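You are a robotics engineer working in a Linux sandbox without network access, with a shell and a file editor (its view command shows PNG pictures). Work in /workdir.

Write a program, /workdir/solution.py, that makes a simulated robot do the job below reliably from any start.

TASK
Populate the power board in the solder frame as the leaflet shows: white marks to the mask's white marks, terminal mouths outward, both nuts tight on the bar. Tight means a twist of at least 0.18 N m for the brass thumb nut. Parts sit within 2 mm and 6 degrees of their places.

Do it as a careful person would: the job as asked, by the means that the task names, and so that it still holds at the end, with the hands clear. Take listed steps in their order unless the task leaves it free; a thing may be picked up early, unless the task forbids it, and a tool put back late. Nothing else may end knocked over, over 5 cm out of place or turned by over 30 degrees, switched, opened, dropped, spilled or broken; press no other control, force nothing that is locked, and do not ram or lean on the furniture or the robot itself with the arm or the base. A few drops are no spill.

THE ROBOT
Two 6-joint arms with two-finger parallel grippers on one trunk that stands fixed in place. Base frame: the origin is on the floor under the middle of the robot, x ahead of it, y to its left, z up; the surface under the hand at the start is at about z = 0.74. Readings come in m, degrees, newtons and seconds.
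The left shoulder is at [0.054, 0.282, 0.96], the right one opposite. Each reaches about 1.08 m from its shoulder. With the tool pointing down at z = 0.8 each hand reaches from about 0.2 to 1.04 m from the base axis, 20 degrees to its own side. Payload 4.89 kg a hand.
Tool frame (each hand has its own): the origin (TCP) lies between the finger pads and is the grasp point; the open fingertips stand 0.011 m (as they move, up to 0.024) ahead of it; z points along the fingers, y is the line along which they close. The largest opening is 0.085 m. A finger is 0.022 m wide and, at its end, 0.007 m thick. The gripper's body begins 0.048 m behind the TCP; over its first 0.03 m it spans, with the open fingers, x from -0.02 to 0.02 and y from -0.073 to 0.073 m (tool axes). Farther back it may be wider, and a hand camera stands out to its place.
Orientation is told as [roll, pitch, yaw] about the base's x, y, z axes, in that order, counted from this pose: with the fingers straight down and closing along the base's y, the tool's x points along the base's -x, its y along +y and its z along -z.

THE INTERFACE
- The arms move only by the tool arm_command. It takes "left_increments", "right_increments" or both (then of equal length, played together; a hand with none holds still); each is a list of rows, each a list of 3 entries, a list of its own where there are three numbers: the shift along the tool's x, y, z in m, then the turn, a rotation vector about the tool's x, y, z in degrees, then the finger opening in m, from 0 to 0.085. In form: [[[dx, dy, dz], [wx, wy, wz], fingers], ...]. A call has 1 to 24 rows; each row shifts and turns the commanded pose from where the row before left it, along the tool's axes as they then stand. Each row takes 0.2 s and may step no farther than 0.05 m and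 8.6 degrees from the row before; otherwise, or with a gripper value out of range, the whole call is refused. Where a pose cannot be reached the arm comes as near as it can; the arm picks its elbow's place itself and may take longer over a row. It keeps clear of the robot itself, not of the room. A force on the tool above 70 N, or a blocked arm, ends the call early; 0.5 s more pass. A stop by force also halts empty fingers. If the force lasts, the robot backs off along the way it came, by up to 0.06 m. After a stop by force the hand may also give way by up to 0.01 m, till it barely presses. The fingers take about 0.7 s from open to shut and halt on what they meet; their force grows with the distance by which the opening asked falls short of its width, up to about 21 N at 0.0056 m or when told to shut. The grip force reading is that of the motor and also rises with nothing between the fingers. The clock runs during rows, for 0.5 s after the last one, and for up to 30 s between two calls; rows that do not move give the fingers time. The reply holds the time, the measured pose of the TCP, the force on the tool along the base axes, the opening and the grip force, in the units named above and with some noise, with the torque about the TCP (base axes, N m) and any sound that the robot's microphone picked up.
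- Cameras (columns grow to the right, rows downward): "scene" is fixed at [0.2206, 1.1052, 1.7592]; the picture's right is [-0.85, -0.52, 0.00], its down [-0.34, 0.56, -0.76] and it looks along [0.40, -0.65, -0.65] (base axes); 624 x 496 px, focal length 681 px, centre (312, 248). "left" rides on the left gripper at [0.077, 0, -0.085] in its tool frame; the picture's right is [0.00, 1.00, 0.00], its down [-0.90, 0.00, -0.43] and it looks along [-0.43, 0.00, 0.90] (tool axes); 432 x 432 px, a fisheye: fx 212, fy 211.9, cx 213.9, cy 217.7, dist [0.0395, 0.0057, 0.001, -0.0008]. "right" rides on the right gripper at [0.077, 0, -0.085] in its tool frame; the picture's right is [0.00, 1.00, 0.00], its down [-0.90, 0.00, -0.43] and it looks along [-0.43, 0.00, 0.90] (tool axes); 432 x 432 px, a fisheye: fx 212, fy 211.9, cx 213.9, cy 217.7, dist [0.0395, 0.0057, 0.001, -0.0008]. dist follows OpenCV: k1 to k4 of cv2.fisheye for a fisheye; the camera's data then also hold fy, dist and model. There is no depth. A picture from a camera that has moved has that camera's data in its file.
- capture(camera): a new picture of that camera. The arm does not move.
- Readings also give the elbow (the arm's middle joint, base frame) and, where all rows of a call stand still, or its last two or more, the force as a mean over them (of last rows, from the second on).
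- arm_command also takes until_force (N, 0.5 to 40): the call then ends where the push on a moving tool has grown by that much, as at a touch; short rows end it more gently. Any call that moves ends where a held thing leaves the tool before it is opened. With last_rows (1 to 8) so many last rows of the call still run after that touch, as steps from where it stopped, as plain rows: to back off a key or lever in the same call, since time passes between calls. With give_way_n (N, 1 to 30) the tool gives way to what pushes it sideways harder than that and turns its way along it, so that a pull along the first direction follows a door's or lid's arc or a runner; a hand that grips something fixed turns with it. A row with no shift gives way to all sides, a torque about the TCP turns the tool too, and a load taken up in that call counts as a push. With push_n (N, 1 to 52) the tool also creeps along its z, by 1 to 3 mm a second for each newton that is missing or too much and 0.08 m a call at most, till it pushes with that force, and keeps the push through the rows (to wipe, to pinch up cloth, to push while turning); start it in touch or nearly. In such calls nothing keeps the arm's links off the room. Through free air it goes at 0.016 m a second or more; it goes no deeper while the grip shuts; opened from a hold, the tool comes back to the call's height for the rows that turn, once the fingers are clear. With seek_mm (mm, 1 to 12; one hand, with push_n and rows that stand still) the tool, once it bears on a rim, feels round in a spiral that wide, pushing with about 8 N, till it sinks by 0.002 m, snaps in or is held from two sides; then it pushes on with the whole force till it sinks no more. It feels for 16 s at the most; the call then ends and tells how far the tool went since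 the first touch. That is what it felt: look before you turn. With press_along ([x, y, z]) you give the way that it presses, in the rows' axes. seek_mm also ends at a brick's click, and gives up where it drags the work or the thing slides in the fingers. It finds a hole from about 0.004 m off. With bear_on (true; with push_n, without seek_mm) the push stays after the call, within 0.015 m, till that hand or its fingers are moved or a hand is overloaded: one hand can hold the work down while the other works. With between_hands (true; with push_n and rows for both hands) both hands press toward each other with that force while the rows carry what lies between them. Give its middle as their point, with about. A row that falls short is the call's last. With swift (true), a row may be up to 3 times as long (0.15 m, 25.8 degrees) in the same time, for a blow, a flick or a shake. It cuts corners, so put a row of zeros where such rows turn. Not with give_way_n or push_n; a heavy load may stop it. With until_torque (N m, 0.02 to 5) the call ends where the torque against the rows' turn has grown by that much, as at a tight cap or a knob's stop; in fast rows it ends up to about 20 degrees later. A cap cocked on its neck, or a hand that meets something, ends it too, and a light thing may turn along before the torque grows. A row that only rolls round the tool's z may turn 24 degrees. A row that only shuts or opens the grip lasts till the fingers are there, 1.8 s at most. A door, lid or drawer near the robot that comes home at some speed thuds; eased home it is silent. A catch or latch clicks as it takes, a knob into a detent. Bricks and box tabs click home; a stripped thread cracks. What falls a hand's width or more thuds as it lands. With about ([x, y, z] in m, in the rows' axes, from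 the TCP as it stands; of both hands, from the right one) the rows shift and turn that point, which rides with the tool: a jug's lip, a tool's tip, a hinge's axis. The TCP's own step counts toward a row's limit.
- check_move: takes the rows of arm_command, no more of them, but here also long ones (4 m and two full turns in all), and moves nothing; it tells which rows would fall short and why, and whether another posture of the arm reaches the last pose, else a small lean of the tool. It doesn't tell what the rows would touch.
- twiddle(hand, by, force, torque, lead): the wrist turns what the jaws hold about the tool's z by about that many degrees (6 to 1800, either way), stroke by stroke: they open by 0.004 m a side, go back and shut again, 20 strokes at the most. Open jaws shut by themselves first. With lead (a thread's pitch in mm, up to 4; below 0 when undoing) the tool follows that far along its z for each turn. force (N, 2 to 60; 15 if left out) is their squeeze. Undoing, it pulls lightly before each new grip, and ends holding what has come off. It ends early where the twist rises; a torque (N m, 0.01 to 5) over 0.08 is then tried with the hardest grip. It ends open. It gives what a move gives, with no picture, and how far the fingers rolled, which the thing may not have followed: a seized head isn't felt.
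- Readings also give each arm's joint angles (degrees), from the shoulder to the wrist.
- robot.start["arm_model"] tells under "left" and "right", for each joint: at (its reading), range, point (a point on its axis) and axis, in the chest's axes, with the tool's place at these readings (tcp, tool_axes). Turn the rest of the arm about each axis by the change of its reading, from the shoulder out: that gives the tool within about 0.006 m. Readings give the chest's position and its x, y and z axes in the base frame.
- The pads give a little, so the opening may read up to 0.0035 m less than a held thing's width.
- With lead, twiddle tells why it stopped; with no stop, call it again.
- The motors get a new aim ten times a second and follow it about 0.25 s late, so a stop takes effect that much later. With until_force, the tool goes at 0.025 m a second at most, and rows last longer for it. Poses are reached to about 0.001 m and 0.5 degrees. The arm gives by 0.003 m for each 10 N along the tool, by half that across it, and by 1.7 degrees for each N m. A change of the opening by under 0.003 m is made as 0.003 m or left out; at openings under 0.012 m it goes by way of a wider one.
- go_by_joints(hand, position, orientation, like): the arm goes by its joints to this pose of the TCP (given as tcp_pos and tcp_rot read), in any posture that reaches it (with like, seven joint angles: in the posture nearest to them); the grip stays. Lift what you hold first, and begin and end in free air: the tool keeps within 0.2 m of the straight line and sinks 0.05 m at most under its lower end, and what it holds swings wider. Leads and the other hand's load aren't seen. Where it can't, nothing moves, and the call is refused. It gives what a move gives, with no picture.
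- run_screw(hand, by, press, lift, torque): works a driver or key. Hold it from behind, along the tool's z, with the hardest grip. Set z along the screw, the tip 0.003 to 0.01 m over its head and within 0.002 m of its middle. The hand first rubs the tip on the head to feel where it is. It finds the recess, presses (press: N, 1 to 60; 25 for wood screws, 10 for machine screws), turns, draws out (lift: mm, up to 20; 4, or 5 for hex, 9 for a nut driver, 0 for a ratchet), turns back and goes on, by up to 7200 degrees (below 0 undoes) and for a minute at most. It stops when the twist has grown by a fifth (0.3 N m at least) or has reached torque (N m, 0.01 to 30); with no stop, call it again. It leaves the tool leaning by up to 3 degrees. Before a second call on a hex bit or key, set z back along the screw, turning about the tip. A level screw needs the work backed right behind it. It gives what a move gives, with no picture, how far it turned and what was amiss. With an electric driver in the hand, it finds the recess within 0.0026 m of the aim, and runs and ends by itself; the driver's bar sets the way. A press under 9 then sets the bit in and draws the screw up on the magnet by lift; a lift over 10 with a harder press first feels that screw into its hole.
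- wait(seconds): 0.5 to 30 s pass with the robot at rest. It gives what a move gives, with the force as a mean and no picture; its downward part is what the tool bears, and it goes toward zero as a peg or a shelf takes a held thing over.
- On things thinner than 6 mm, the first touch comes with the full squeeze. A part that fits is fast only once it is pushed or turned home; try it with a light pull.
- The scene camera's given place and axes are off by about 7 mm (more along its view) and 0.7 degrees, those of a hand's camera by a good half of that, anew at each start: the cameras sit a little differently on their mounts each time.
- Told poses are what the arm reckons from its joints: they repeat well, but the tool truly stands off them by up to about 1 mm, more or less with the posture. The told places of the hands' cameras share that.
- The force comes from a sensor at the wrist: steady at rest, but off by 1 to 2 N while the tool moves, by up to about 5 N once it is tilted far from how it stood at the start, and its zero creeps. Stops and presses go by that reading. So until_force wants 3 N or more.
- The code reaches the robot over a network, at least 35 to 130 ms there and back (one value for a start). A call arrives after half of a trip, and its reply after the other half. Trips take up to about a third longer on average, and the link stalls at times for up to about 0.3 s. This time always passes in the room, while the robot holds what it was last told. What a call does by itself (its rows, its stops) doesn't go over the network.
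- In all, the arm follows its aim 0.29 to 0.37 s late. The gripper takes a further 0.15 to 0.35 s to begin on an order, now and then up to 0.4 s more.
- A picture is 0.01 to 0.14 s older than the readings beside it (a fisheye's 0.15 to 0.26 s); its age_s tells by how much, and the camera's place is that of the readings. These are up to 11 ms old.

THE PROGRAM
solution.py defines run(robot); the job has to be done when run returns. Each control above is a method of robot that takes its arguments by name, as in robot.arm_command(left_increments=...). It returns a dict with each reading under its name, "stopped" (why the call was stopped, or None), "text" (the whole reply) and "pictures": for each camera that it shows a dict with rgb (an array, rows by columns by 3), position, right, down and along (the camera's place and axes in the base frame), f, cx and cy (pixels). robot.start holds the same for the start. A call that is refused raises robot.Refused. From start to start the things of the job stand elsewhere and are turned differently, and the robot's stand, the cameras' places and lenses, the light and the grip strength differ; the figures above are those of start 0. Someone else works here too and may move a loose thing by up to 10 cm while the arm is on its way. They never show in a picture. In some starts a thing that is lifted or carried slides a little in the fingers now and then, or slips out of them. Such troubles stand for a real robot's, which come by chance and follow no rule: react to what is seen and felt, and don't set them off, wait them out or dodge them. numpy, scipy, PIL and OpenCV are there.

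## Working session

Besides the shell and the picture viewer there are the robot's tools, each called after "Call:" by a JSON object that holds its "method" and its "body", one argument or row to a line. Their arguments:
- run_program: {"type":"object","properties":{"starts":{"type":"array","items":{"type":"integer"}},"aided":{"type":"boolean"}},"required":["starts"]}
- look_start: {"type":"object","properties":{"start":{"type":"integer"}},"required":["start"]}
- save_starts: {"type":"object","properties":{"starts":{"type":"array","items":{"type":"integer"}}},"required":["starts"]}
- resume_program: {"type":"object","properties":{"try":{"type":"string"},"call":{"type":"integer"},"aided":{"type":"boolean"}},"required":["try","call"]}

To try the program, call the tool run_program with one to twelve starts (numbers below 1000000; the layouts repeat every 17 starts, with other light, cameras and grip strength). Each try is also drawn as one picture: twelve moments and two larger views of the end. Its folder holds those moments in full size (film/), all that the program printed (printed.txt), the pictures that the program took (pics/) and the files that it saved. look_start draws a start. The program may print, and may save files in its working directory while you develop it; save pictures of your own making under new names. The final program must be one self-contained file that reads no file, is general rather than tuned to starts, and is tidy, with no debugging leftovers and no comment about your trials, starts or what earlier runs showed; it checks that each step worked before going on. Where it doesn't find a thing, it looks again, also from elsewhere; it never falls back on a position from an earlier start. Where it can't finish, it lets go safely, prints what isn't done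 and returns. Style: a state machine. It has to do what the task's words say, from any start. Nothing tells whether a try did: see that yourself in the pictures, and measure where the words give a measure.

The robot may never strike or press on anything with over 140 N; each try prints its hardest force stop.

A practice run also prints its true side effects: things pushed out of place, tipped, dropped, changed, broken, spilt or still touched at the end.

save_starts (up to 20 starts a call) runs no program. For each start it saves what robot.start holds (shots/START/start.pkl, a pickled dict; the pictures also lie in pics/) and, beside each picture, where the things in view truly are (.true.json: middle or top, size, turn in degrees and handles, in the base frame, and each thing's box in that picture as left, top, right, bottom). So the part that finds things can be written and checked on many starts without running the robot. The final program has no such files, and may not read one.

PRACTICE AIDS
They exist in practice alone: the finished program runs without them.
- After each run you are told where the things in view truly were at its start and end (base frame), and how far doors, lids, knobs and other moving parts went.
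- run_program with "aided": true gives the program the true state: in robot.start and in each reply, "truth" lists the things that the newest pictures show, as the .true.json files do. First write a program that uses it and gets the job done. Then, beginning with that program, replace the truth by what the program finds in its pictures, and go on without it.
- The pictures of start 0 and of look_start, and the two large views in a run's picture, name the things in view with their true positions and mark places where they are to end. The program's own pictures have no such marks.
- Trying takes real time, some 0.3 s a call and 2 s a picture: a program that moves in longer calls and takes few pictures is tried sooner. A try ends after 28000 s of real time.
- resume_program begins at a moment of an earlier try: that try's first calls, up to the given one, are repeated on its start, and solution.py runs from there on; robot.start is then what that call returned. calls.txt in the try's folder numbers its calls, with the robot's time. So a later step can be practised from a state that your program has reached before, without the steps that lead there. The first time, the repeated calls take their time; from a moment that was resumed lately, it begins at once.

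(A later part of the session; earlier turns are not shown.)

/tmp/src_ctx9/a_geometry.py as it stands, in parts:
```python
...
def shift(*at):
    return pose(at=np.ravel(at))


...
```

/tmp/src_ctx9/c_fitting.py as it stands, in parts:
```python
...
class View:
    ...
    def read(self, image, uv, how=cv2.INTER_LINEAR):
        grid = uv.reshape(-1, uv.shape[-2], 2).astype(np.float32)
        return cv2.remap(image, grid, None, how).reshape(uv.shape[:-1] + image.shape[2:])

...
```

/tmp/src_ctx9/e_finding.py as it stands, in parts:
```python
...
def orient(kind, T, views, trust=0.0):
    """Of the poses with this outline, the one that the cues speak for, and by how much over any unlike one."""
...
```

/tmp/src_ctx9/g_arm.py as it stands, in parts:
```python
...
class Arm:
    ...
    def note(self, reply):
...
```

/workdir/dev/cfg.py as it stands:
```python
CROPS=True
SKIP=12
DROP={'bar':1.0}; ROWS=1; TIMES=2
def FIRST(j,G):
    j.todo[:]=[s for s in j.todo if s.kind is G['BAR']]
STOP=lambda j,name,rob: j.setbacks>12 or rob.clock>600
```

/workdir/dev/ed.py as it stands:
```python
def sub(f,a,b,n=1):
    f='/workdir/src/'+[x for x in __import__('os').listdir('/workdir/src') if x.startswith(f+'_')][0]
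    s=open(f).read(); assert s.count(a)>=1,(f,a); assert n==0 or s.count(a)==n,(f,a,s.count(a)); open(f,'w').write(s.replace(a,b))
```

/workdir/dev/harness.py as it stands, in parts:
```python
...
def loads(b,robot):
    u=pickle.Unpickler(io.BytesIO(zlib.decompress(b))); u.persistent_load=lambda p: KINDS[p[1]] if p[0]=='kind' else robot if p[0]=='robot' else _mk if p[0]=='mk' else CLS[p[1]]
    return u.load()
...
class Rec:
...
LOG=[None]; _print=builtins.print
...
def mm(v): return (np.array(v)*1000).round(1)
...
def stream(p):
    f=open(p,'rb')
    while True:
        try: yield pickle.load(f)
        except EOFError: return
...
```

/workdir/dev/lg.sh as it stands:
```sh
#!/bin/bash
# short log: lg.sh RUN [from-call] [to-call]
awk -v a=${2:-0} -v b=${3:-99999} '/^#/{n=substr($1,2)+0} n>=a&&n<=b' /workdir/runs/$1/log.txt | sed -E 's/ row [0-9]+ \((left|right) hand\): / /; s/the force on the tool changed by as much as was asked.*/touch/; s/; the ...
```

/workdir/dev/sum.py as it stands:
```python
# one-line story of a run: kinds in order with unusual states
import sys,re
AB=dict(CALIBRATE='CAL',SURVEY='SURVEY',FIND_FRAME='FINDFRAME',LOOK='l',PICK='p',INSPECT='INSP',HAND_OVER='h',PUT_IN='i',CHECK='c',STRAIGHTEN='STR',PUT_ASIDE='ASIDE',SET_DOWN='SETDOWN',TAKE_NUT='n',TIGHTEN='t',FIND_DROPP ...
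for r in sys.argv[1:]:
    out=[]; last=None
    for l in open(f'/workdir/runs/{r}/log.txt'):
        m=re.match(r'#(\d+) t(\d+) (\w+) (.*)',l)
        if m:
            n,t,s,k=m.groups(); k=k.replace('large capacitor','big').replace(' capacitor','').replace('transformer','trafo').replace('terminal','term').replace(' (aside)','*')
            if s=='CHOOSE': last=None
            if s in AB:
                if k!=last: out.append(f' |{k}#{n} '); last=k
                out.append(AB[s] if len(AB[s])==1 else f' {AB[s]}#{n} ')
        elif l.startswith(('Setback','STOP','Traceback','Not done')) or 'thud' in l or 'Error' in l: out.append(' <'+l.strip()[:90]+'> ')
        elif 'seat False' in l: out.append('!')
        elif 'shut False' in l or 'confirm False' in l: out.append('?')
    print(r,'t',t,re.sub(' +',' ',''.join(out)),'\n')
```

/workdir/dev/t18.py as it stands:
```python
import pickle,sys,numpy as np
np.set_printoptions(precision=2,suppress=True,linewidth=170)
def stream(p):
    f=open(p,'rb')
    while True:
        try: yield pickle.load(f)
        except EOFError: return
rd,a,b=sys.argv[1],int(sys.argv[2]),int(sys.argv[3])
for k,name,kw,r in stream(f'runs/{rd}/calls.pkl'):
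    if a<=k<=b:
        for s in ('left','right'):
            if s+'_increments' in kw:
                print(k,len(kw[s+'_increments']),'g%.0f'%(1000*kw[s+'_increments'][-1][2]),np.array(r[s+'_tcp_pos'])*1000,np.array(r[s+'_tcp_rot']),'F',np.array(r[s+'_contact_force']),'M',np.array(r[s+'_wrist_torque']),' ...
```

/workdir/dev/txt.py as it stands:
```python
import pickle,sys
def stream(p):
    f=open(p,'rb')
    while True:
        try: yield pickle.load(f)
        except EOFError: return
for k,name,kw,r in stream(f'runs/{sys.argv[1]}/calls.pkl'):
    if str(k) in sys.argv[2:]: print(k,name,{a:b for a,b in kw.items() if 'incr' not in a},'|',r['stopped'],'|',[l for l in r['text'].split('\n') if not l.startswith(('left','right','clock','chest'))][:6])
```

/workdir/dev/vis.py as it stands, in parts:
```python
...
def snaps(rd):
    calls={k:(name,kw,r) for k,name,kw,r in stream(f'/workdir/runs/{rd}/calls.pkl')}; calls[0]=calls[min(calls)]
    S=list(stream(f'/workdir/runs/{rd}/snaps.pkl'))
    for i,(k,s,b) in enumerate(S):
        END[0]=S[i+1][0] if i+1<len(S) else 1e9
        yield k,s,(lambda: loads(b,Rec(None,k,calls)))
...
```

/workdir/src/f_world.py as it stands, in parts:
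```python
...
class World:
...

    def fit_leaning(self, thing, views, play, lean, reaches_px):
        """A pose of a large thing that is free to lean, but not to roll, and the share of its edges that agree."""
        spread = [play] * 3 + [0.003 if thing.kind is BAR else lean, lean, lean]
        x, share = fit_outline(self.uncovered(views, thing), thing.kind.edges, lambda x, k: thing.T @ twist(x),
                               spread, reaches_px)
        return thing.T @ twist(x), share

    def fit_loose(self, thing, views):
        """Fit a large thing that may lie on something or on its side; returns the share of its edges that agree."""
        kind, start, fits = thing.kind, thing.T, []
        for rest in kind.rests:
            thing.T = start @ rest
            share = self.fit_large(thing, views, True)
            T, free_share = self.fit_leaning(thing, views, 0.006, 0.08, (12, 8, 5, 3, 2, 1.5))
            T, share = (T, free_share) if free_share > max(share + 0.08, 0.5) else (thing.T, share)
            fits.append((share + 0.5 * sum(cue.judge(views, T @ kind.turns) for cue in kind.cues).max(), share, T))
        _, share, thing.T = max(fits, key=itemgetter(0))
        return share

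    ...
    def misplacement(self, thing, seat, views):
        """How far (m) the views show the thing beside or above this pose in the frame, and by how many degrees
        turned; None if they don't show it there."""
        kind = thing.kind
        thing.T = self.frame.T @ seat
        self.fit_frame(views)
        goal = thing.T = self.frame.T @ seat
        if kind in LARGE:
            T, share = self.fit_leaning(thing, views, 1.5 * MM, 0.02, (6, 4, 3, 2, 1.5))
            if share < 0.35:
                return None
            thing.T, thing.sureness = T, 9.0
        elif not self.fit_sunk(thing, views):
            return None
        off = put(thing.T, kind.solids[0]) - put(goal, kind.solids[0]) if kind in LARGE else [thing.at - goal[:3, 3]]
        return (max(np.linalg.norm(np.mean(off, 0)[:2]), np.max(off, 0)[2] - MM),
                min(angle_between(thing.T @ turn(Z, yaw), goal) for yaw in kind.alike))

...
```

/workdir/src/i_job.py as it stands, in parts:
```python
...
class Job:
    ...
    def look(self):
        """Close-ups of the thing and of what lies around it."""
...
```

```bash
cd /workdir; for s in 36 38 40 41 42 43; do python3 dev/sum.py 038_start$s; done; sh dev/lg.sh 038_start36 50 240 | cut -c1-170 | grep -v identify | head -120
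```

```text
038_start36 t 585  |board#0 CAL#0 |bar#51 lpi <Setback in state put_in: the bar slipped out> DROPPED#66 |bar#73 l |film*#79 lp ASIDE#96 |bar#102 ll |film*#119 lp ASIDE#135 |bar#141 lll |bar#168 l |film*#174 lp ASIDE#189 |bar#195 ll |bar#211 l |film*#217 lp <STOP stop rule>  

038_start38 t 573  |board#0 CAL#0 |bar#51 lpi <Setback in state put_in: the bar slipped out> DROPPED#66 |bar#73 l |relay*#79 l |bar#87 ll |bar#105 l |relay*#111 l |bar#119 ll |bar#137 l |relay*#143 l |bar#151 l <STOP stop rule>  

038_start40 t 591  |board#0 CAL#0 |bar#51 lpi <Setback in state put_in: the bar slipped out> DROPPED#66 |bar#73 lp?lp?lp?lp?lp?lp?lp?lp?lp? <STOP stop rule>  

038_start41 t 311  |board#0 CAL#0 |bar#51 lpi <Setback in state put_in: the bar slipped out> DROPPED#66 |bar#73 lpi <Setback in state put_in: the bar slipped out> DROPPED#88 |bar#95 lphi INSP#124 ic |bar#132 FINISH#132  

038_start42 t 491  |board#0 CAL#0 |bar#51 lp <Setback in state lift: the bar slipped out> DROPPED#64 |bar#71 lpi <Setback in state put_in: the bar slipped out> DROPPED#86 |bar#93 ll |bar#110 lph <Setback in state hand_over: the bar slipped out> DROPPED#126 |bar#133 lphic |bar#167 FINISH#167  

038_start43 t 372  |board#0 CAL#0 |bar#51 lpi <Setback in state put_in: the bar slipped out> DROPPED#66 |bar#73 lp <Setback in state lift: the bar slipped out> DROPPED#85 |bar#92 lpi <Setback in state put_in: the bar slipped out> DROPPED#107 |bar#114 lphic |bar#149 FINISH#149  

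#51 t84 LOOK bar
 fit_large bar 3 0.92 [1.9 -1.6 1.5] yaw -0.17
 fit_leaning sits bar 0.92
 fit_large bar 3 0.38 [0. 0. 0.] yaw 0.00
 fit_leaning sits bar 0.62
 plan left tilt 0 w [16.] merit [1.28] spot None
#57 t125 PICK bar
 confirm True [-0.1 -0.3 0.1]
 feel short 0.0
 shut True gap 16.0 width 16.0 F [0.1 0.9 0.8]
 fit_grip left 1 share 1.00 move [-0. -0. -0.] [0. 0.1 -0.1] gap 16.0
#64 t150 PUT_IN bar
 INJECTED drop at [827. 127. 821.] gap 0.0
Setback in state put_in: the bar slipped out
#66 t153 FIND_DROPPED bar
 fit_large bar 3 0.86 [0.4 -1.5 0.1] yaw -1.09
 fit_leaning sits bar 0.86
 fit_large bar 3 0.64 [-1. -1.4 -0.9] yaw -1.08
 fit_leaning sits bar 0.64
 fit_large bar 3 0.86 [0.4 -1.5 0.1] yaw -1.09
 fit_leaning sits bar 0.86
 fit_large bar 3 0.64 [-1. -1.4 -0.9] yaw -1.09
 fit_leaning sits bar 0.64
 fit_large bar 3 0.35 [0. 0. 0.] yaw 0.00
 fit_leaning sits bar 0.68
 fit_large bar 3 0.33 [0. 0. 0.] yaw 0.00
 fit_leaning sits bar 0.47
 fit_large bar 3 0.35 [0. 0. 0.] yaw 0.00
 fit_leaning sits bar 0.69
 fit_large bar 3 0.32 [0. 0. 0.] yaw 0.00
 fit_leaning sits bar 0.47
 fit_large bar 3 0.42 [0. 0. 0.] yaw 0.00
 fit_leaning sits bar 0.42
 fit_large bar 3 0.36 [0. 0. 0.] yaw 0.00
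 fit_leaning sits bar 0.48
 fit_large bar 3 0.41 [0. 0. 0.] yaw 0.00
 fit_leaning sits bar 0.42
 fit_large bar 3 0.37 [0. 0. 0.] yaw 0.00
 fit_leaning sits bar 0.48
 fit_large bar 3 0.26 [0. 0. 0.] yaw 0.00
 fit_leaning sits bar 0.26
 fit_large bar 3 0.33 [0. 0. 0.] yaw 0.00
 fit_leaning sits bar 0.33
 fit_large bar 3 0.27 [0. 0. 0.] yaw 0.00
 fit_leaning sits bar 0.27
 fit_large bar 3 0.32 [0. 0. 0.] yaw 0.00
 fit_leaning sits bar 0.34
 fit_large bar 3 0.27 [0. 0. 0.] yaw 0.00
 fit_leaning sits bar 0.42
 fit_large bar 3 0.28 [0. 0. 0.] yaw 0.00
 fit_leaning sits bar 0.31
 fit_large bar 3 0.26 [0. 0. 0.] yaw 0.00
 fit_leaning sits bar 0.44
 fit_large bar 3 0.27 [0. 0. 0.] yaw 0.00
 fit_leaning sits bar 0.30
 TRUE now blue hold-down bar [768. 120. 747.] -100.0 0
#73 t167 LOOK bar
 fit_large bar 3 0.76 [-0.1 -0.1 0.2] yaw 0.05
 fit_leaning sits bar 0.76
 fit_large bar 3 0.44 [0. 0. 0.] yaw 0.00
 fit_leaning sits bar 0.48
#79 t192 LOOK film (aside)
 plan right tilt 2 w [27.] merit [1.42] spot [810. -60. 746.4]
#88 t217 PICK film (aside)
 confirm True [-1. 1.2 -0.3]
 feel short -0.4
 shut True gap 26.8 width 27.0 F [0.5 -0.5 1.6]
 fit_grip right 1 share 1.00 move [-0.2 -0. -0.1] [-0. 0. -0.] gap 26.8
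#96 t230 PUT_ASIDE film (aside)
 fit_grip right 1 share 0.99 move [-0.1 -0. -0.1] [-0. 0. -0.] gap 26.8
 feel short 1.8 3.0
#102 t241 LOOK bar
 fit_large bar 3 0.76 [-0. 0. 0.1] yaw -0.02
 fit_leaning sits bar 0.76
 fit_large bar 3 0.48 [0. 0. 0.] yaw 0.00
 fit_leaning sits bar 0.51
#109 t260 DRAG bar
 feel short 20.9
#113 t276 LOOK bar
 fit_large bar 3 0.33 [0. 0. 0.] yaw 0.00
 fit_leaning sits bar 0.72
 fit_large bar 3 0.25 [0. 0. 0.] yaw 0.00
 fit_leaning sits bar 0.57
#119 t290 LOOK film (aside)
 plan right tilt 1 w [27.] merit [1.42] spot [750. -50. 746.2]
#128 t318 PICK film (aside)
 confirm True [-1.7 1. -0.3]
 feel short 0.6
 shut True gap 26.8 width 27.0 F [-1.5 -0.3 1.1]
 fit_grip right 1 share 0.95 move [-1.1 -0.2 0.8] [0. -0.6 -0.] gap 26.8
#135 t330 PUT_ASIDE film (aside)
 fit_grip right 1 share 1.00 move [0. 0. -0.] [-0. 0. 0.] gap 26.8
 feel short 1.2 3.0
#141 t342 LOOK bar
 fit_large bar 3 0.66 [0.2 1.7 0.1] yaw -0.04
 fit_leaning sits bar 0.67
 fit_large bar 3 0.40 [0. 0. 0.] yaw 0.00
 fit_leaning sits bar 0.53
#148 t360 DRAG bar
 feel short 7.8
#152 t380 LOOK bar
 fit_large bar 3 0.21 [0. 0. 0.] yaw 0.00
 fit_leaning sits bar 0.62
 fit_large bar 3 0.48 [0. 0. 0.] yaw 0.00
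 fit_leaning sits bar 0.79
#158 t394 DRAG bar
 feel short 20.6
#162 t412 LOOK bar
 fit_large bar 3 0.34 [0. 0. 0.] yaw 0.00
 fit_leaning sits bar 0.23
 fit_large bar 3 0.26 [0. 0. 0.] yaw 0.00
 fit_leaning sits bar 0.35
 fit_large bar 3 0.96 [0.2 2.4 0.4] yaw -1.06
 fit_leaning sits bar 0.96
 fit_large bar 3 0.54 [-0.9 1.1 1.2] yaw -0.84
 fit_leaning sits bar 0.55
 fit_large bar 3 0.96 [0.2 2.4 0.4] yaw -1.06
 fit_leaning sits bar 0.96
 fit_large bar 3 0.54 [-0.9 1.1 1.2] yaw -0.82
 fit_leaning sits bar 0.53
```

```bash
cd /workdir && python3 dev/t18.py 038_start36 108 113; python3 dev/t18.py 038_start36 147 152;python3 dev/t18.py 038_start36 157 162; python3 dev/t18.py 038_start38 92 100;  sh dev/lg.sh 038_start38 72 135 | cut -c1-170 | grep -v 'identify\|fit_l' | head -50; sh dev/lg.sh 038_start40 66 100 | cut -c1-170 | grep -v 'identify' | tail -32; python3 dev/txt.py 038_start36 110 111
```

```text
108 19 g85 [770.8 108.4 836.4] [  0.  -19.9  99.9] F [ 0.  -0.9  1.2] M [0.07 0.03 0.  ] 85.1 
110 21 g0 [768.7 122.4 788.5] [  0.    0.  -14.9] F [-0.4 -0.2 -0.1] M [ 0.02 -0.06  0.01] 0.0 
111 12 g0 [768.4 122.4 777.6] [  0.    0.1 -14.9] F [-0.4 -0.1  0.8] M [ 0.01 -0.09  0.02] 0.0 S
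112 8 g0 [763.8 149.  777.2] [ -0.1  -0.1 -15. ] F [-0.7 -4.5  6.8] M [ 0.   -0.1  -0.02] 0.0 
113 6 g0 [764.  150.4 833.4] [  0.    0.  -14.9] F [-0.4 -0.2 -0.5] M [ 0.01 -0.05 -0.01] 0.0 
147 19 g85 [776.4 137.4 835.9] [  0.1 -20.1 100.1] F [-0.7 -0.6  1.7] M [-0.01 -0.08 -0.04] 85.1 
149 20 g0 [769.9 137.  801.5] [ -0.2  -0.2 -15.1] F [-0.2 -0.2  0.1] M [ 0.03 -0.03  0.  ] 0.0 
150 12 g0 [770.1 136.9 777.5] [ -0.2  -0.2 -15.1] F [-0.5 -0.3  1.1] M [ 0.05 -0.01  0.  ] 0.0 S
151 8 g0 [757.  113.9 777.5] [  0.   -0.3 -15. ] F [0.1 3.9 7. ] M [ 0.08 -0.08  0.  ] 0.0 
152 6 g0 [755.8 112.1 833.4] [  0.   -0.3 -15. ] F [ 0.1 -0.4 -0.2] M [ 0.04  0.02 -0.02] 0.0 
157 19 g85 [759.8 103.6 838.3] [  0.1 -20.2  99.9] F [-0.5 -0.5  1.6] M [-0.03 -0.05 -0.04] 84.8 
159 20 g0 [765.7 115.7 789.1] [ -0.2  -0.1 -14.8] F [0.1 0.1 0.5] M [-0.03  0.01  0.  ] 0.0 
160 12 g0 [765.5 115.7 777.4] [ -0.2   0.  -14.8] F [-0.3 -0.2  1.3] M [ 0.02 -0.05  0.01] 0.0 S
161 8 g0 [744.3 133.8 774.2] [  0.   -0.1 -14.9] F [-0.2 -0.1  0.2] M [ 0.02 -0.03  0.  ] 0.0 
162 6 g0 [744.3 133.8 833.8] [  0.   -0.1 -14.9] F [-0.4 -0.2  0. ] M [ 0.02 -0.06 -0.02] 0.0 
92 19 g85 [795.  179.6 835.3] [  -0.1  -20.1 -120. ] F [-0.2  0.5 -0.9] M [-0.12 -0.04  0.01] 85.3 
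94 17 g85 [ 548.9  479.6 1000.8] [ 0.2  0.  -0.1] F [-0.3 -0.5 -0.2] M [ 0.08 -0.06 -0.01] 85.3 
95 23 g0 [779.  171.2 786.4] [-14.7  -0.2  90.2] F [0.7 0.1 0.8] M [-0.01  0.13  0.01] 0.0 
96 12 g0 [779.1 171.1 778. ] [-14.7  -0.2  90.2] F [ 0.5 -1.1  1.2] M [0.14 0.1  0.05] 0.0 S
97 7 g0 [753.1 181.  768.4] [-14.8  -0.1  90.1] F [0.5 0.2 0.4] M [-0.01  0.09  0.01] 0.0 
98 6 g0 [752.7 180.9 827.9] [-14.8  -0.1  90.1] F [0.5 0.2 0.1] M [-0.02  0.09 -0.01] 0.0 
99 20 g0 [ 549.3 -480.  1001.2] [ 0.1  0.  -0.1] F [ 0.4 -0.4 -0.6] M [ 0.04  0.08 -0.02] 0.0 
100 19 g85 [768.1 188.5 835.8] [  -0.1  -19.8 -120.1] F [-0.4  0.7 -0.4] M [-0.11 -0.06  0.01] 85.3 
#73 t164 LOOK bar
#79 t186 LOOK relay (aside)
#87 t228 LOOK bar
#93 t242 DRAG bar
 feel short 22.2
#98 t288 LOOK bar
#105 t307 LOOK bar
#111 t330 LOOK relay (aside)
#119 t375 LOOK bar
#125 t416 DRAG bar
 feel short 22.2
#130 t461 LOOK bar
 fit_large bar 3 0.36 [0. 0. 0.] yaw 0.00
 fit_leaning sits bar 0.36
 TRUE now blue hold-down bar [821. 172. 759.] -86.0 23
#73 t163 LOOK bar
 fit_large bar 3 0.70 [3.4 0.3 -0.1] yaw 0.06
 fit_leaning sits bar 0.71
 fit_large bar 3 0.71 [2.2 -1. 1.1] yaw 0.05
 fit_leaning sits bar 0.72
 plan left tilt 0 w [16.] merit [1.28] spot None
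#79 t191 PICK bar
 confirm False [0. 0. 0.]
#81 t224 LOOK bar
 fit_large bar 3 0.61 [-0.5 -0.1 0.] yaw 0.23
 fit_leaning sits bar 0.63
 fit_large bar 3 0.62 [-1.4 -3.4 1.3] yaw 0.09
 fit_leaning sits bar 0.62
 plan left tilt 0 w [16.] merit [1.28] spot None
#87 t236 PICK bar
 confirm False [0. 0. 0.]
#90 t274 LOOK bar
 fit_large bar 3 0.65 [-0.1 0.2 -0.4] yaw -0.00
 fit_leaning sits bar 0.63
 fit_large bar 3 0.63 [-1.2 -0.5 0.8] yaw -0.17
 fit_leaning sits bar 0.63
 plan left tilt 0 w [16.] merit [1.28] spot None
#96 t287 PICK bar
 confirm False [0. 0. 0.]
#99 t325 LOOK bar
 fit_large bar 3 0.61 [0.2 -0.3 0.4] yaw -0.09
 fit_leaning sits bar 0.63
 fit_large bar 3 0.66 [-0.9 -1.3 1.5] yaw -0.24
 fit_leaning sits bar 0.66
110 arm_command {} | None | []
111 arm_command {'until_force': 4.0} | stopped in row 5 (left hand): the force on the tool changed by as much as was asked; the commanded pose now lies on the row's line, as far along as the tool got | ["stopped in row 5 (left hand): the force on the tool changed by as much as was asked; the commanded pose now lies on the row's line, as far along as the tool got"]
```

```bash
cd /workdir && sed -n 150,251p src/c_fitting.py; cat src/b_robot_model.py | sed -n 1,78p; python3 dev/pic.py 038_start40 75 77 79
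```

```text
            elif name == "ridge":
                thin = cv2.morphologyEx(self.map("light"), cv2.MORPH_TOPHAT, np.ones((5, 5), np.uint8))
                self.maps[name] = cv2.dilate(thin, cv2.getStructuringElement(cv2.MORPH_CROSS, (3, 3)))
            else:
                self.maps[name] = colour_evidence(cv2.GaussianBlur(self.rgb, (0, 0), 0.6), name)
            for old in list(self.maps)[:-5]:
                del self.maps[old]
        return self.maps[name]

    def pixels(self, Q):
        """Where points given in the camera's frame show."""
        x, y = Q[..., 0], Q[..., 1]
        r = np.sqrt(x * x + y * y) + 1e-12
        off = np.minimum(np.arctan2(r, Q[..., 2]), 1.9)
        t, (k1, k2, k3, k4) = off * off, self.bend
        scale = off * (1 + t * (k1 + t * (k2 + t * (k3 + t * k4)))) / r
        return np.stack([x * scale * self.focal[0] + self.middle[0], y * scale * self.focal[1] + self.middle[1]], -1)

    def project(self, points):
        kind = np.float32 if points.size > 9000 else float
        return self.pixels((points.astype(kind) - self.eye.astype(kind)) @ self.T[:3, :3].astype(kind))

    def without(self, bodies, margin=2):
        """The same view with the pixels of these convex bodies marked as blocked."""
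        other = copy.copy(self)
        other.free = self.free.copy()
        for corners in bodies:
            if put(inv(self.T), corners)[:, 2].max() > 0.005:
                rim = self.project(along_loop(hull_seen_from(corners, self.eye), 1.5 * MM)[0])
                rim = [np.round(rim * 8).astype(np.int32)]
                cv2.fillPoly(other.free, rim, 0, shift=3)
                cv2.polylines(other.free, rim, True, 0, 2 * margin + 1, shift=3)
        return other

    def read(self, image, uv, how=cv2.INTER_LINEAR):
        grid = uv.reshape(-1, uv.shape[-2], 2).astype(np.float32)
        return cv2.remap(image, grid, None, how).reshape(uv.shape[:-1] + image.shape[2:])

    def clear(self, uv):
        return self.read(self.free, uv, cv2.INTER_NEAREST) > 0

    def find_edges(self, T, piece, reach):
        """Search across each model edge for the picture's edge: (points, normals, offsets, number sought)."""
        points, way, outward = piece.edges(put(inv(T), self.eye))
        if not len(points):
            return points, np.zeros((0, 2)), np.zeros(0), 0
        uv = self.project(put(T, points))
        along = unit(self.project(put(T, points + 1e-4 * way)) - uv)
        normal = along[:, ::-1] * [1, -1]
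        normal *= np.sign(np.sum(normal * (self.project(put(T, points + 1e-4 * outward)) - uv), 1))[:, None]
        s = np.arange(-reach - 1, reach + 1.01, 0.5)
        line = uv[:, None] + s[:, None] * normal[:, None]
        colours = sum(self.read(self.rgb, line + k * along[:, None], cv2.INTER_CUBIC) for k in (-1, 0, 1)) / 3
        change = colours[:, :-2] - colours[:, 2:]
        rise = np.linalg.norm(change, axis=2) if piece.tone is None else change @ unit(np.array(piece.tone))
        inner = rise[:, 1:-1]
        peaks = inner * (inner >= rise[:, :-2]) * (inner >= rise[:, 2:]) * self.clear(line)[:, 2:-2]
        best = np.argmax(peaks * np.exp(-0.7 * (s[2:-2] / reach) ** 2), 1)
        rows = np.arange(len(best))
        a, b, c = rise[rows, best], rise[rows, best + 1], rise[rows, best + 2]
        offset = s[best + 2] + 0.25 * np.clip((a - c) / np.minimum(a - 2 * b + c, -1e-6), -1, 1)
        seen = self.clear(uv)
        ok = seen & (peaks[rows, best] > 7)
        return points[ok], normal[ok], (np.sum(normal * uv, 1) + offset)[ok], int(seen.sum())


def fit_outline(views, pieces, place, spread, reaches_px=(5, 3, 2, 1.5), mount=None):
    """Fit parameters so that the model's edges meet the pictures' edges.

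    place(x, k) is the model's pose for view k and spread the prior deviation of each parameter;
    mount(x), if given, is the camera's correction. Returns x and the share of edge points that agree.
    """
    spread = np.asarray(spread, float)
    x, share = np.zeros(len(spread)), 0.0

    def camera(view, x):
        return view.T if mount is None else view.told @ mount(x)

    def misfit(x):
        return np.concatenate([np.sum(view.pixels(put(inv(camera(view, x)) @ place(x, k), points)) * normal, 1) - level
                               for k, (view, (points, normal, level)) in enumerate(zip(views, found))])

    for reach in reaches_px:
        found, sought = [], 0
        for k, view in enumerate(views):
            T = view.T @ inv(camera(view, x)) @ place(x, k)
            hits = [view.find_edges(T, piece, reach) for piece in pieces]
            found.append([np.concatenate([hit[i] for hit in hits]) for i in range(3)])
            sought += sum(hit[3] for hit in hits)
        r = misfit(x)
        if len(r) < 8:
            return x, 0.0
        slope = np.stack([(misfit(x + 1e-5 * e) - r) / 1e-5 for e in np.eye(len(x))], 1)
        step = np.zeros(len(x))
        for width in np.geomspace(0.6 * reach, max(0.2 * reach, 0.4), 8):
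            weight = 0.7 / (1 + ((r + slope @ step) / width) ** 2) ** 2 / width ** 2
            step = -np.linalg.solve(slope.T @ (weight[:, None] * slope) + np.diag(spread ** -2.0),
                                    slope.T @ (weight * r) + x * spread ** -2.0)
        x = x + step
        share = np.sum(abs(misfit(x)) < 0.7) / max(sought, 1)
    return x, share


# ---------------------------------------------------------------- the arms and the grippers

SIDES = ("left", "right")
TABLE = 0.74
HAND_DOWN = np.diag([-1.0, 1.0, -1.0])
LENS = np.array([0.077, 0.0, -0.085])
LENS_AXES = np.array([[0, 1, 0], [-0.9027, 0, -0.4302], [-0.4302, 0, 0.9027]]).T
HIP = np.array([0.06, 0.42, 0.96])
UPPER_ARM, FOREARM, ARM_OFFSET, WRIST_LINK, TOOL_LENGTH = 0.425, 0.392, 0.134, 0.1, 0.242
WRIST_RADIUS, WIDEST = 0.06, 0.085


def tool_pose(position, rpy):
    return pose(Rotation.from_euler("xyz", rpy, degrees=True).as_matrix() @ HAND_DOWN, position)


def posture(side, T):
    """Inverse kinematics for a stack of tool poses: the joints that matter, the reach to spare and the
    height of the wrist's underside."""
    mirror = np.array([1, 1 if side == "left" else -1, 1])
    x, z = T[..., :3, 0] * mirror, T[..., :3, 2] * mirror
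    centre = T[..., :3, 3] * mirror - TOOL_LENGTH * z - HIP
    radius = np.maximum(np.hypot(centre[..., 0], centre[..., 1]), ARM_OFFSET)
    heading = np.degrees(np.arctan2(centre[..., 1], centre[..., 0]) + np.arcsin(ARM_OFFSET / radius))
    out, across = around(heading), around(heading + 90)
    link = unit(np.cross(z, across))
    wrist = centre - WRIST_LINK * link
    far, high = np.sum(wrist * out, -1), wrist[..., 2]
    stretch = np.hypot(far, high)
    return dict(spare=np.minimum(UPPER_ARM + FOREARM - stretch, stretch - 0.25),
                swing=np.degrees(np.arcsin(np.clip(np.sum(z * across, -1), -1, 1))),
                nod=np.degrees(np.arctan2(link[..., 2], np.sum(link * out, -1))),
                roll=np.degrees(np.arctan2(np.sum(x * np.cross(z, link), -1), -np.sum(x * link, -1))),
                underside=np.minimum(high, centre[..., 2]) + HIP[2] - WRIST_RADIUS,
                centre=(centre + HIP) * mirror, across=across * mirror)


def reaches(side, T, spare=0.006):
    q = posture(side, T)
    return ((q["spare"] > spare) & (q["underside"] > TABLE + 0.04)
            & (abs(q["swing"]) < 72) & (abs(q["nod"]) < 80) & (abs(q["roll"]) < 166))


def tip_reach(gap):
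    """How far the fingertips stand ahead of the TCP at this opening."""
    return np.sqrt(0.0571 ** 2 - (gap / 2 - 0.0055) ** 2) - 0.0325


def block(xs, ys, zs):
    return np.array([[x, y, z] for x in xs for y in ys for z in zs], float)


def drum(radius, z0, z1, sides=32, at=(0, 0)):
    ring = around(np.arange(sides) * 360 / sides) * radius + [*at, 0]
    return np.vstack([ring + z0 * Z, ring + z1 * Z])


def gripper_pieces(gap):
    """The gripper as convex pieces (their corners in the tool frame); the two pads come first."""
    h, tip = gap / 2 / MM, tip_reach(gap) / MM
    knuckle = -68 - 20 * (gap / WIDEST) ** 1.3
    finger = [
        block((-11, 11), (h, h + 7), (tip - 38, tip)),
        np.vstack([block((-8, 8), (h + 6, h + 11.5), [tip - 5.5]), block((-9, 9), (h + 6, h + 14.5), (tip - 15, tip - 38))]),
        np.vstack([block((-10, 10), (h + 6, h + 14.5), [tip - 29]),
                   block((-13.5, 13.5), (h + 1, h + 31), (tip - 47, tip - 56))]),
        np.vstack([block((-18, 18), (h + 1.5, h + 14), (tip - 39, tip - 50)), block((-20, 20), (7, 20), (-72, -84))]),
        np.vstack([block((-12, 12), (h + 19, h + 31), (tip - 46, tip - 56)),
                   block((-12, 12), (30, 69), (knuckle - 7, knuckle + 6))])]
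    pieces = [piece * [1, sign, 1] for piece in finger for sign in (1, -1)]
    pieces += [np.vstack([block((-17, 17), (-22, 22), [-51]), block((-20, 20), (-42, 42), (-82, -100))]),
               drum(39, -290, -97, 12),
               block((-58, -30), (-20, 20), (-140, -88)),
               block((-17, 17), (-17, 17), (-36, -2)) @ LENS_AXES.T + LENS / MM,
               np.vstack([block([36], (-8, 8), (-132, -118)), block([85], (-8, 8), (-108, -94))])]
    return [piece * MM for piece in pieces]
```

View /workdir/v/a.png

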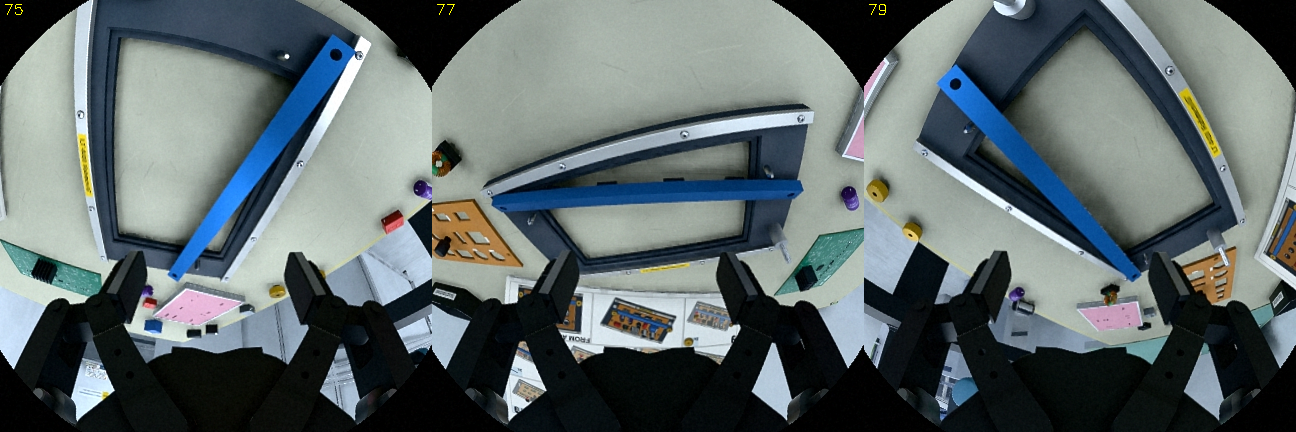

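```bash
cd /workdir && cat > /tmp/e1.py <<'EOF'
exec(open('/workdir/dev/ed.py').read())
sub('f','''    def fit_leaning(self, thing, views, play, lean, reaches_px):
        """A pose of a large thing that is free to lean, but not to roll, and the share of its edges that agree."""
        spread = [play] * 3 + [0.003 if thing.kind is BAR else lean, lean, lean]
''','''    def fit_leaning(self, thing, views, play, lean, roll, reaches_px):
        """A pose of a large thing that is free to lean (the bar also to roll), and the share of its edges that agree."""
        spread = [play] * 3 + [roll if thing.kind is BAR else lean, lean, lean]
''')
sub('f','self.fit_leaning(thing, views, 0.006, 0.08, (12, 8, 5, 3, 2, 1.5))','self.fit_leaning(thing, views, 0.006, 0.08, 0.3, (12, 8, 5, 3, 2, 1.5))')
sub('f','self.fit_leaning(thing, views, 1.5 * MM, 0.02, (6, 4, 3, 2, 1.5))','self.fit_leaning(thing, views, 1.5 * MM, 0.02, 0.003, (6, 4, 3, 2, 1.5))')
EOF
python3 /tmp/e1.py
cat > /tmp/t6.py <<'EOF'
exec(open('/workdir/dev/harness.py').read()); LOG[0]=io.StringIO()
import glob,re,sys
for rd in sys.argv[1:]:
    calls=None; done=0
    for k,s,b in stream(f'/workdir/runs/{rd}/snaps.pkl'):
        if s!='look': continue
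        try: j=loads(b,None)
        except Exception as e: break
        if j.thing.kind is not BAR: continue
        if done>=5: break
        done+=1
        if calls is None: calls={k_:(name,kw,r) for k_,name,kw,r in stream(f'/workdir/runs/{rd}/calls.pkl')}
        views=[]
        for n in range(k+1,k+9):
            if len(views)<3 and n in calls and calls[n][0]=='capture':
                side=calls[n][1]['camera']; a=j.arms[side]; a.robot=Rec(None,n-1,{0:calls[min(calls)],n:calls[n]}); a.note(calls[n-1][2]); a.partner.T=a.partner.rest
                views.append(a.look()); last=n
        if len(views)<3: continue
        t=j.thing; t.T=t.T@shift(0,0,0.005*(rd<'038')); LOG[0]=io.StringIO()
        share=j.world.fit_loose(t,views); T,lead=orient(BAR,t.T,views,0.2)
        tr=[x for x in (calls[last][2].get('truth') or []) if 'down bar' in x['name']]
        _print(rd,k,'%.2f'%share,mm(T[:3,3]).round(),'tilt %.0f'%np.degrees(np.arccos(T[2,2])),'lead %.2f'%lead,re.findall(r'(?:sits bar|large bar 3) (\S+)',LOG[0].getvalue()), tr and (mm(tr[0]['centre']).round(),tr[0]['tilt'],))
EOF
python3 /tmp/t6.py 038_start4{0,1,2,3} 038_start3{6,8} 034_start{9,12,14} 035_start23 2>&1
```

```text
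038_start40 51 0.90 [709. 149. 750.] tilt 0 lead 1.32 ['0.90', '0.95', '0.34', '0.63'] (array([710., 150., 747.]), 0)
038_start40 73 0.70 [833. 177. 746.] tilt 0 lead 0.69 ['0.70', '0.73', '0.71', '0.73'] (array([821., 172., 759.]), 23)
038_start40 81 0.61 [832. 177. 746.] tilt 0 lead 0.83 ['0.61', '0.64', '0.62', '0.63'] (array([821., 172., 759.]), 23)
038_start40 90 0.65 [832. 177. 746.] tilt 0 lead 0.64 ['0.65', '0.64', '0.63', '0.64'] (array([821., 172., 759.]), 23)
038_start40 99 0.61 [832. 177. 746.] tilt 0 lead 0.77 ['0.61', '0.69', '0.66', '0.69'] (array([821., 172., 759.]), 23)
038_start41 51 0.81 [738.  84. 749.] tilt 0 lead 1.28 ['0.81', '0.79', '0.57', '0.60'] (array([738.,  84., 747.]), 0)
038_start41 73 0.80 [755.  79. 749.] tilt 0 lead 1.20 ['0.80', '0.83', '0.41', '0.60'] (array([755.,  79., 747.]), 0)
038_start41 95 0.85 [748.  74. 745.] tilt 180 lead 1.78 ['0.85', '0.91', '0.48', '0.60'] (array([748.,  74., 747.]), 180)
038_start42 51 0.90 [703.  51. 748.] tilt 0 lead 1.31 ['0.90', '0.88', '0.62', '0.66'] (array([704.,  52., 747.]), 0)
038_start42 71 0.92 [703.  51. 750.] tilt 0 lead 1.33 ['0.92', '0.92', '0.33', '0.75'] (array([703.,  51., 747.]), 0)
038_start42 93 0.92 [738.  51. 750.] tilt 0 lead 1.23 ['0.92', '0.91', '0.31', '0.64'] (array([738.,  51., 747.]), 0)
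038_start42 104 0.52 [718.  51. 754.] tilt 16 lead 0.34 ['0.40', '0.52', '0.43', '0.41'] (array([725.,  52., 748.]), 90)
038_start42 110 0.88 [722.  52. 748.] tilt 90 lead 1.02 ['0.88', '0.54', '0.48', '0.87'] (array([725.,  52., 748.]), 90)
038_start43 51 0.94 [713. 124. 749.] tilt 0 lead 1.39 ['0.94', '0.95', '0.40', '0.61'] (array([712., 123., 747.]), 0)
038_start43 73 0.94 [723. 121. 749.] tilt 0 lead 1.35 ['0.94', '0.94', '0.33', '0.61'] (array([723., 121., 747.]), 0)
038_start43 92 0.93 [723. 121. 749.] tilt 1 lead 1.38 ['0.93', '0.93', '0.38', '0.42'] (array([723., 121., 747.]), 0)
038_start43 114 0.86 [740. 108. 746.] tilt 180 lead 1.70 ['0.86', '0.85', '0.33', '0.59'] (array([739., 108., 747.]), 180)
038_start36 51 0.92 [740. 116. 749.] tilt 0 lead 1.29 ['0.92', '0.93', '0.38', '0.66'] (array([739., 117., 747.]), 0)
038_start36 73 0.76 [769. 119. 749.] tilt 0 lead 1.07 ['0.76', '0.76', '0.44', '0.59'] (array([768., 120., 747.]), 0)
038_start36 102 0.76 [769. 119. 749.] tilt 0 lead 1.10 ['0.76', '0.76', '0.48', '0.68'] (array([768., 120., 747.]), 0)
038_start36 113 0.72 [774. 146. 749.] tilt 0 lead 0.28 ['0.33', '0.72', '0.25', '0.57'] (array([768., 120., 747.]), 0)
038_start36 141 0.55 [773. 142. 751.] tilt 80 lead 0.02 ['0.66', '0.66', '0.40', '0.55'] (array([768., 120., 747.]), 0)
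038_start38 51 0.87 [768. 177. 749.] tilt 0 lead 1.29 ['0.87', '0.58', '0.84', '0.81'] (array([767., 177., 747.]), 0)
038_start38 73 0.80 [789. 170. 749.] tilt 0 lead 1.26 ['0.80', '0.50', '0.67', '0.74'] (array([789., 170., 747.]), 0)
038_start38 87 0.89 [789. 170. 749.] tilt 0 lead 1.21 ['0.89', '0.46', '0.80', '0.78'] (array([789., 170., 747.]), 0)
038_start38 98 0.14 [763. 179. 749.] tilt 0 lead 0.45 ['0.14', '0.03', '0.13', '0.49'] (array([789., 170., 747.]), 0)
038_start38 105 0.90 [789. 170. 749.] tilt 0 lead 1.23 ['0.90', '0.94', '0.47', '0.74'] (array([789., 170., 747.]), 0)
034_start9 685 0.77 [712. 124. 750.] tilt 0 lead 0.54 ['0.77', '0.77', '0.44', '0.66'] (array([712., 123., 747.]), 0)
034_start12 639 0.81 [715. 121. 749.] tilt 0 lead 0.50 ['0.81', '0.86', '0.62', '0.69'] (array([715., 120., 747.]), 0)
034_start14 671 0.85 [710. 100. 749.] tilt 0 lead 0.61 ['0.85', '0.80', '0.46', '0.64'] (array([710., 100., 747.]), 0)
035_start23 1040 0.73 [711. 149. 749.] tilt 0 lead 0.55 ['0.73', '0.76', '0.62', '0.71'] (array([710., 150., 747.]), 0)
```

```bash
cd /workdir && cat src/a_geometry.py | sed -n 1,85p; sed -n 278,318p src/f_world.py
```

```text
import copy
from functools import lru_cache, partial
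from itertools import product
from operator import itemgetter

import cv2
import numpy as np
from scipy.spatial import ConvexHull
from scipy.spatial.transform import Rotation

# ---------------------------------------------------------------- poses (4 x 4 matrices, metres)

MM = 0.001
X, Y, Z = np.eye(3)


def pose(rot=np.eye(3), at=(0, 0, 0)):
    T = np.eye(4)
    T[:3, :3], T[:3, 3] = rot, at
    return T


def shift(*at):
    return pose(at=np.ravel(at))


def turn(axis, degrees):
    return pose(cv2.Rodrigues(np.radians(degrees) * np.asarray(axis, float))[0])


def flat(x, y, z, yaw):
    return shift(x, y, z) @ turn(Z, yaw)


def twist(v):
    """The pose given by a shift and a rotation vector."""
    return pose(cv2.Rodrigues(np.asarray(v[3:6], float))[0], v[:3])


def axes(y, z, at=(0, 0, 0)):
    return pose(np.array([np.cross(y, z), y, z], float).T, at)


def inv(T):
    return pose(T[:3, :3].T, -T[:3, :3].T @ T[:3, 3])


def put(T, points):
    return np.asarray(points, float) @ T[:3, :3].T + T[:3, 3]


def between(A, B, share):
    spin = cv2.Rodrigues(A[:3, :3].T @ B[:3, :3])[0].ravel()
    return pose(A[:3, :3] @ cv2.Rodrigues(spin * share)[0], A[:3, 3] + share * (B[:3, 3] - A[:3, 3]))


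def raised(T, height):
    return shift(0, 0, height) @ T


def yaw_of(T):
    return np.degrees(np.arctan2(T[1, 0], T[0, 0]))


def angle_between(A, B):
    return np.degrees(np.arccos(np.clip((np.sum(A[:3, :3] * B[:3, :3]) - 1) / 2, -1, 1)))


def apart(A, B):
    return float(np.linalg.norm(A[:3, 3] - B[:3, 3]))


def unit(v):
    return v / np.maximum(np.linalg.norm(v, axis=-1, keepdims=True), 1e-12)


def wrap(degrees):
    return (degrees + 180) % 360 - 180


def around(degrees):
    """Level unit vectors at these angles."""
    a = np.radians(degrees)
    return np.stack([np.cos(a), np.sin(a), 0 * a], -1)

        levels = [float(image[chart_cells(point)]) for image in (ground, cv2.dilate(ground, disc(0.016)))]
        fits = [(*locate_part(kind, views_at, point, *levels), kind) for kind in PARTS
                if kind.shades[0] == colour or kind in (PURPLE, TERMINAL, NUT) and colour == "black"]
        T, merit, kind = max(fits, key=lambda fit: fit[1])
        if merit < (1.0 if doubt == FINE else 0.92) or not self.has_room(kind, T, ground):
            return None
        thing = Thing(kind, T, doubt)
        thing.merit = merit
        thing.T, thing.sureness = orient(kind, T, views_at(thing.at))
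        return thing

    def spots(self, views, colour, centre, radius, faintest=0.43):
        """The middles of the patches within the radius that have this colour and no known cause."""
        ground = self.ground() + 0.008
        points = chart_points(ground)
        area = (np.linalg.norm(points[..., :2] - centre[:2], axis=2) < radius) & (points[..., 0] < FARTHEST)
        known = [body for thing in self.things if thing.distance(centre) < radius + 0.05
                 for body, shade in zip(thing.bodies(), thing.kind.shades)
                 if thing.kind in PARTS or set(shade.split()) & set(colour.split())]
        evidence = chart([view.without(known, 3) for view in views], ground, colour, 0.55 if radius > 0.5 else 0.3)
        area &= cv2.erode(self.table.astype(np.uint8), disc(0.01)) > 0
        patches = cv2.morphologyEx(((evidence > 0) & area).astype(np.float32), cv2.MORPH_CLOSE, disc(0.002))
        smooth = cv2.GaussianBlur(patches, (0, 0), 2.8)
        peaks = (smooth > faintest) & (smooth >= cv2.dilate(smooth, disc(0.014)))
        return points[peaks][np.argsort(-smooth[peaks])]

    def find_parts(self, views, centre, radius, close=0.0):
        """Add the parts that show within the radius and are not known yet; the views are close-ups up to close."""
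        for colour in dict.fromkeys(kind.colour for kind in (FILM, PURPLE, TRANSFORMER, NUT, CHOKE, BIG, TERMINAL)):
            tried = []
            for point in self.spots(views, colour, centre, radius):
                if (all(thing.distance(point) > 0.004 for thing in self.things if thing.kind in PARTS)
                        and all(np.linalg.norm(point - other) > 0.012 for other in tried)):
                    tried.append(point)
                    doubt = FINE if np.linalg.norm((point - centre)[:2]) < close else ROUGH
                    thing = self.identify(colour.split()[0], point, views, doubt)
                    self.things += [thing] if thing else []

    def suspect(self, kind, views, centre, radius):
        """Take the plainest patches of a kind's colour that nothing explains for such parts, until a closer look."""
        for point in self.spots(views, kind.colour, centre, radius, 0.3)[:3]:
```

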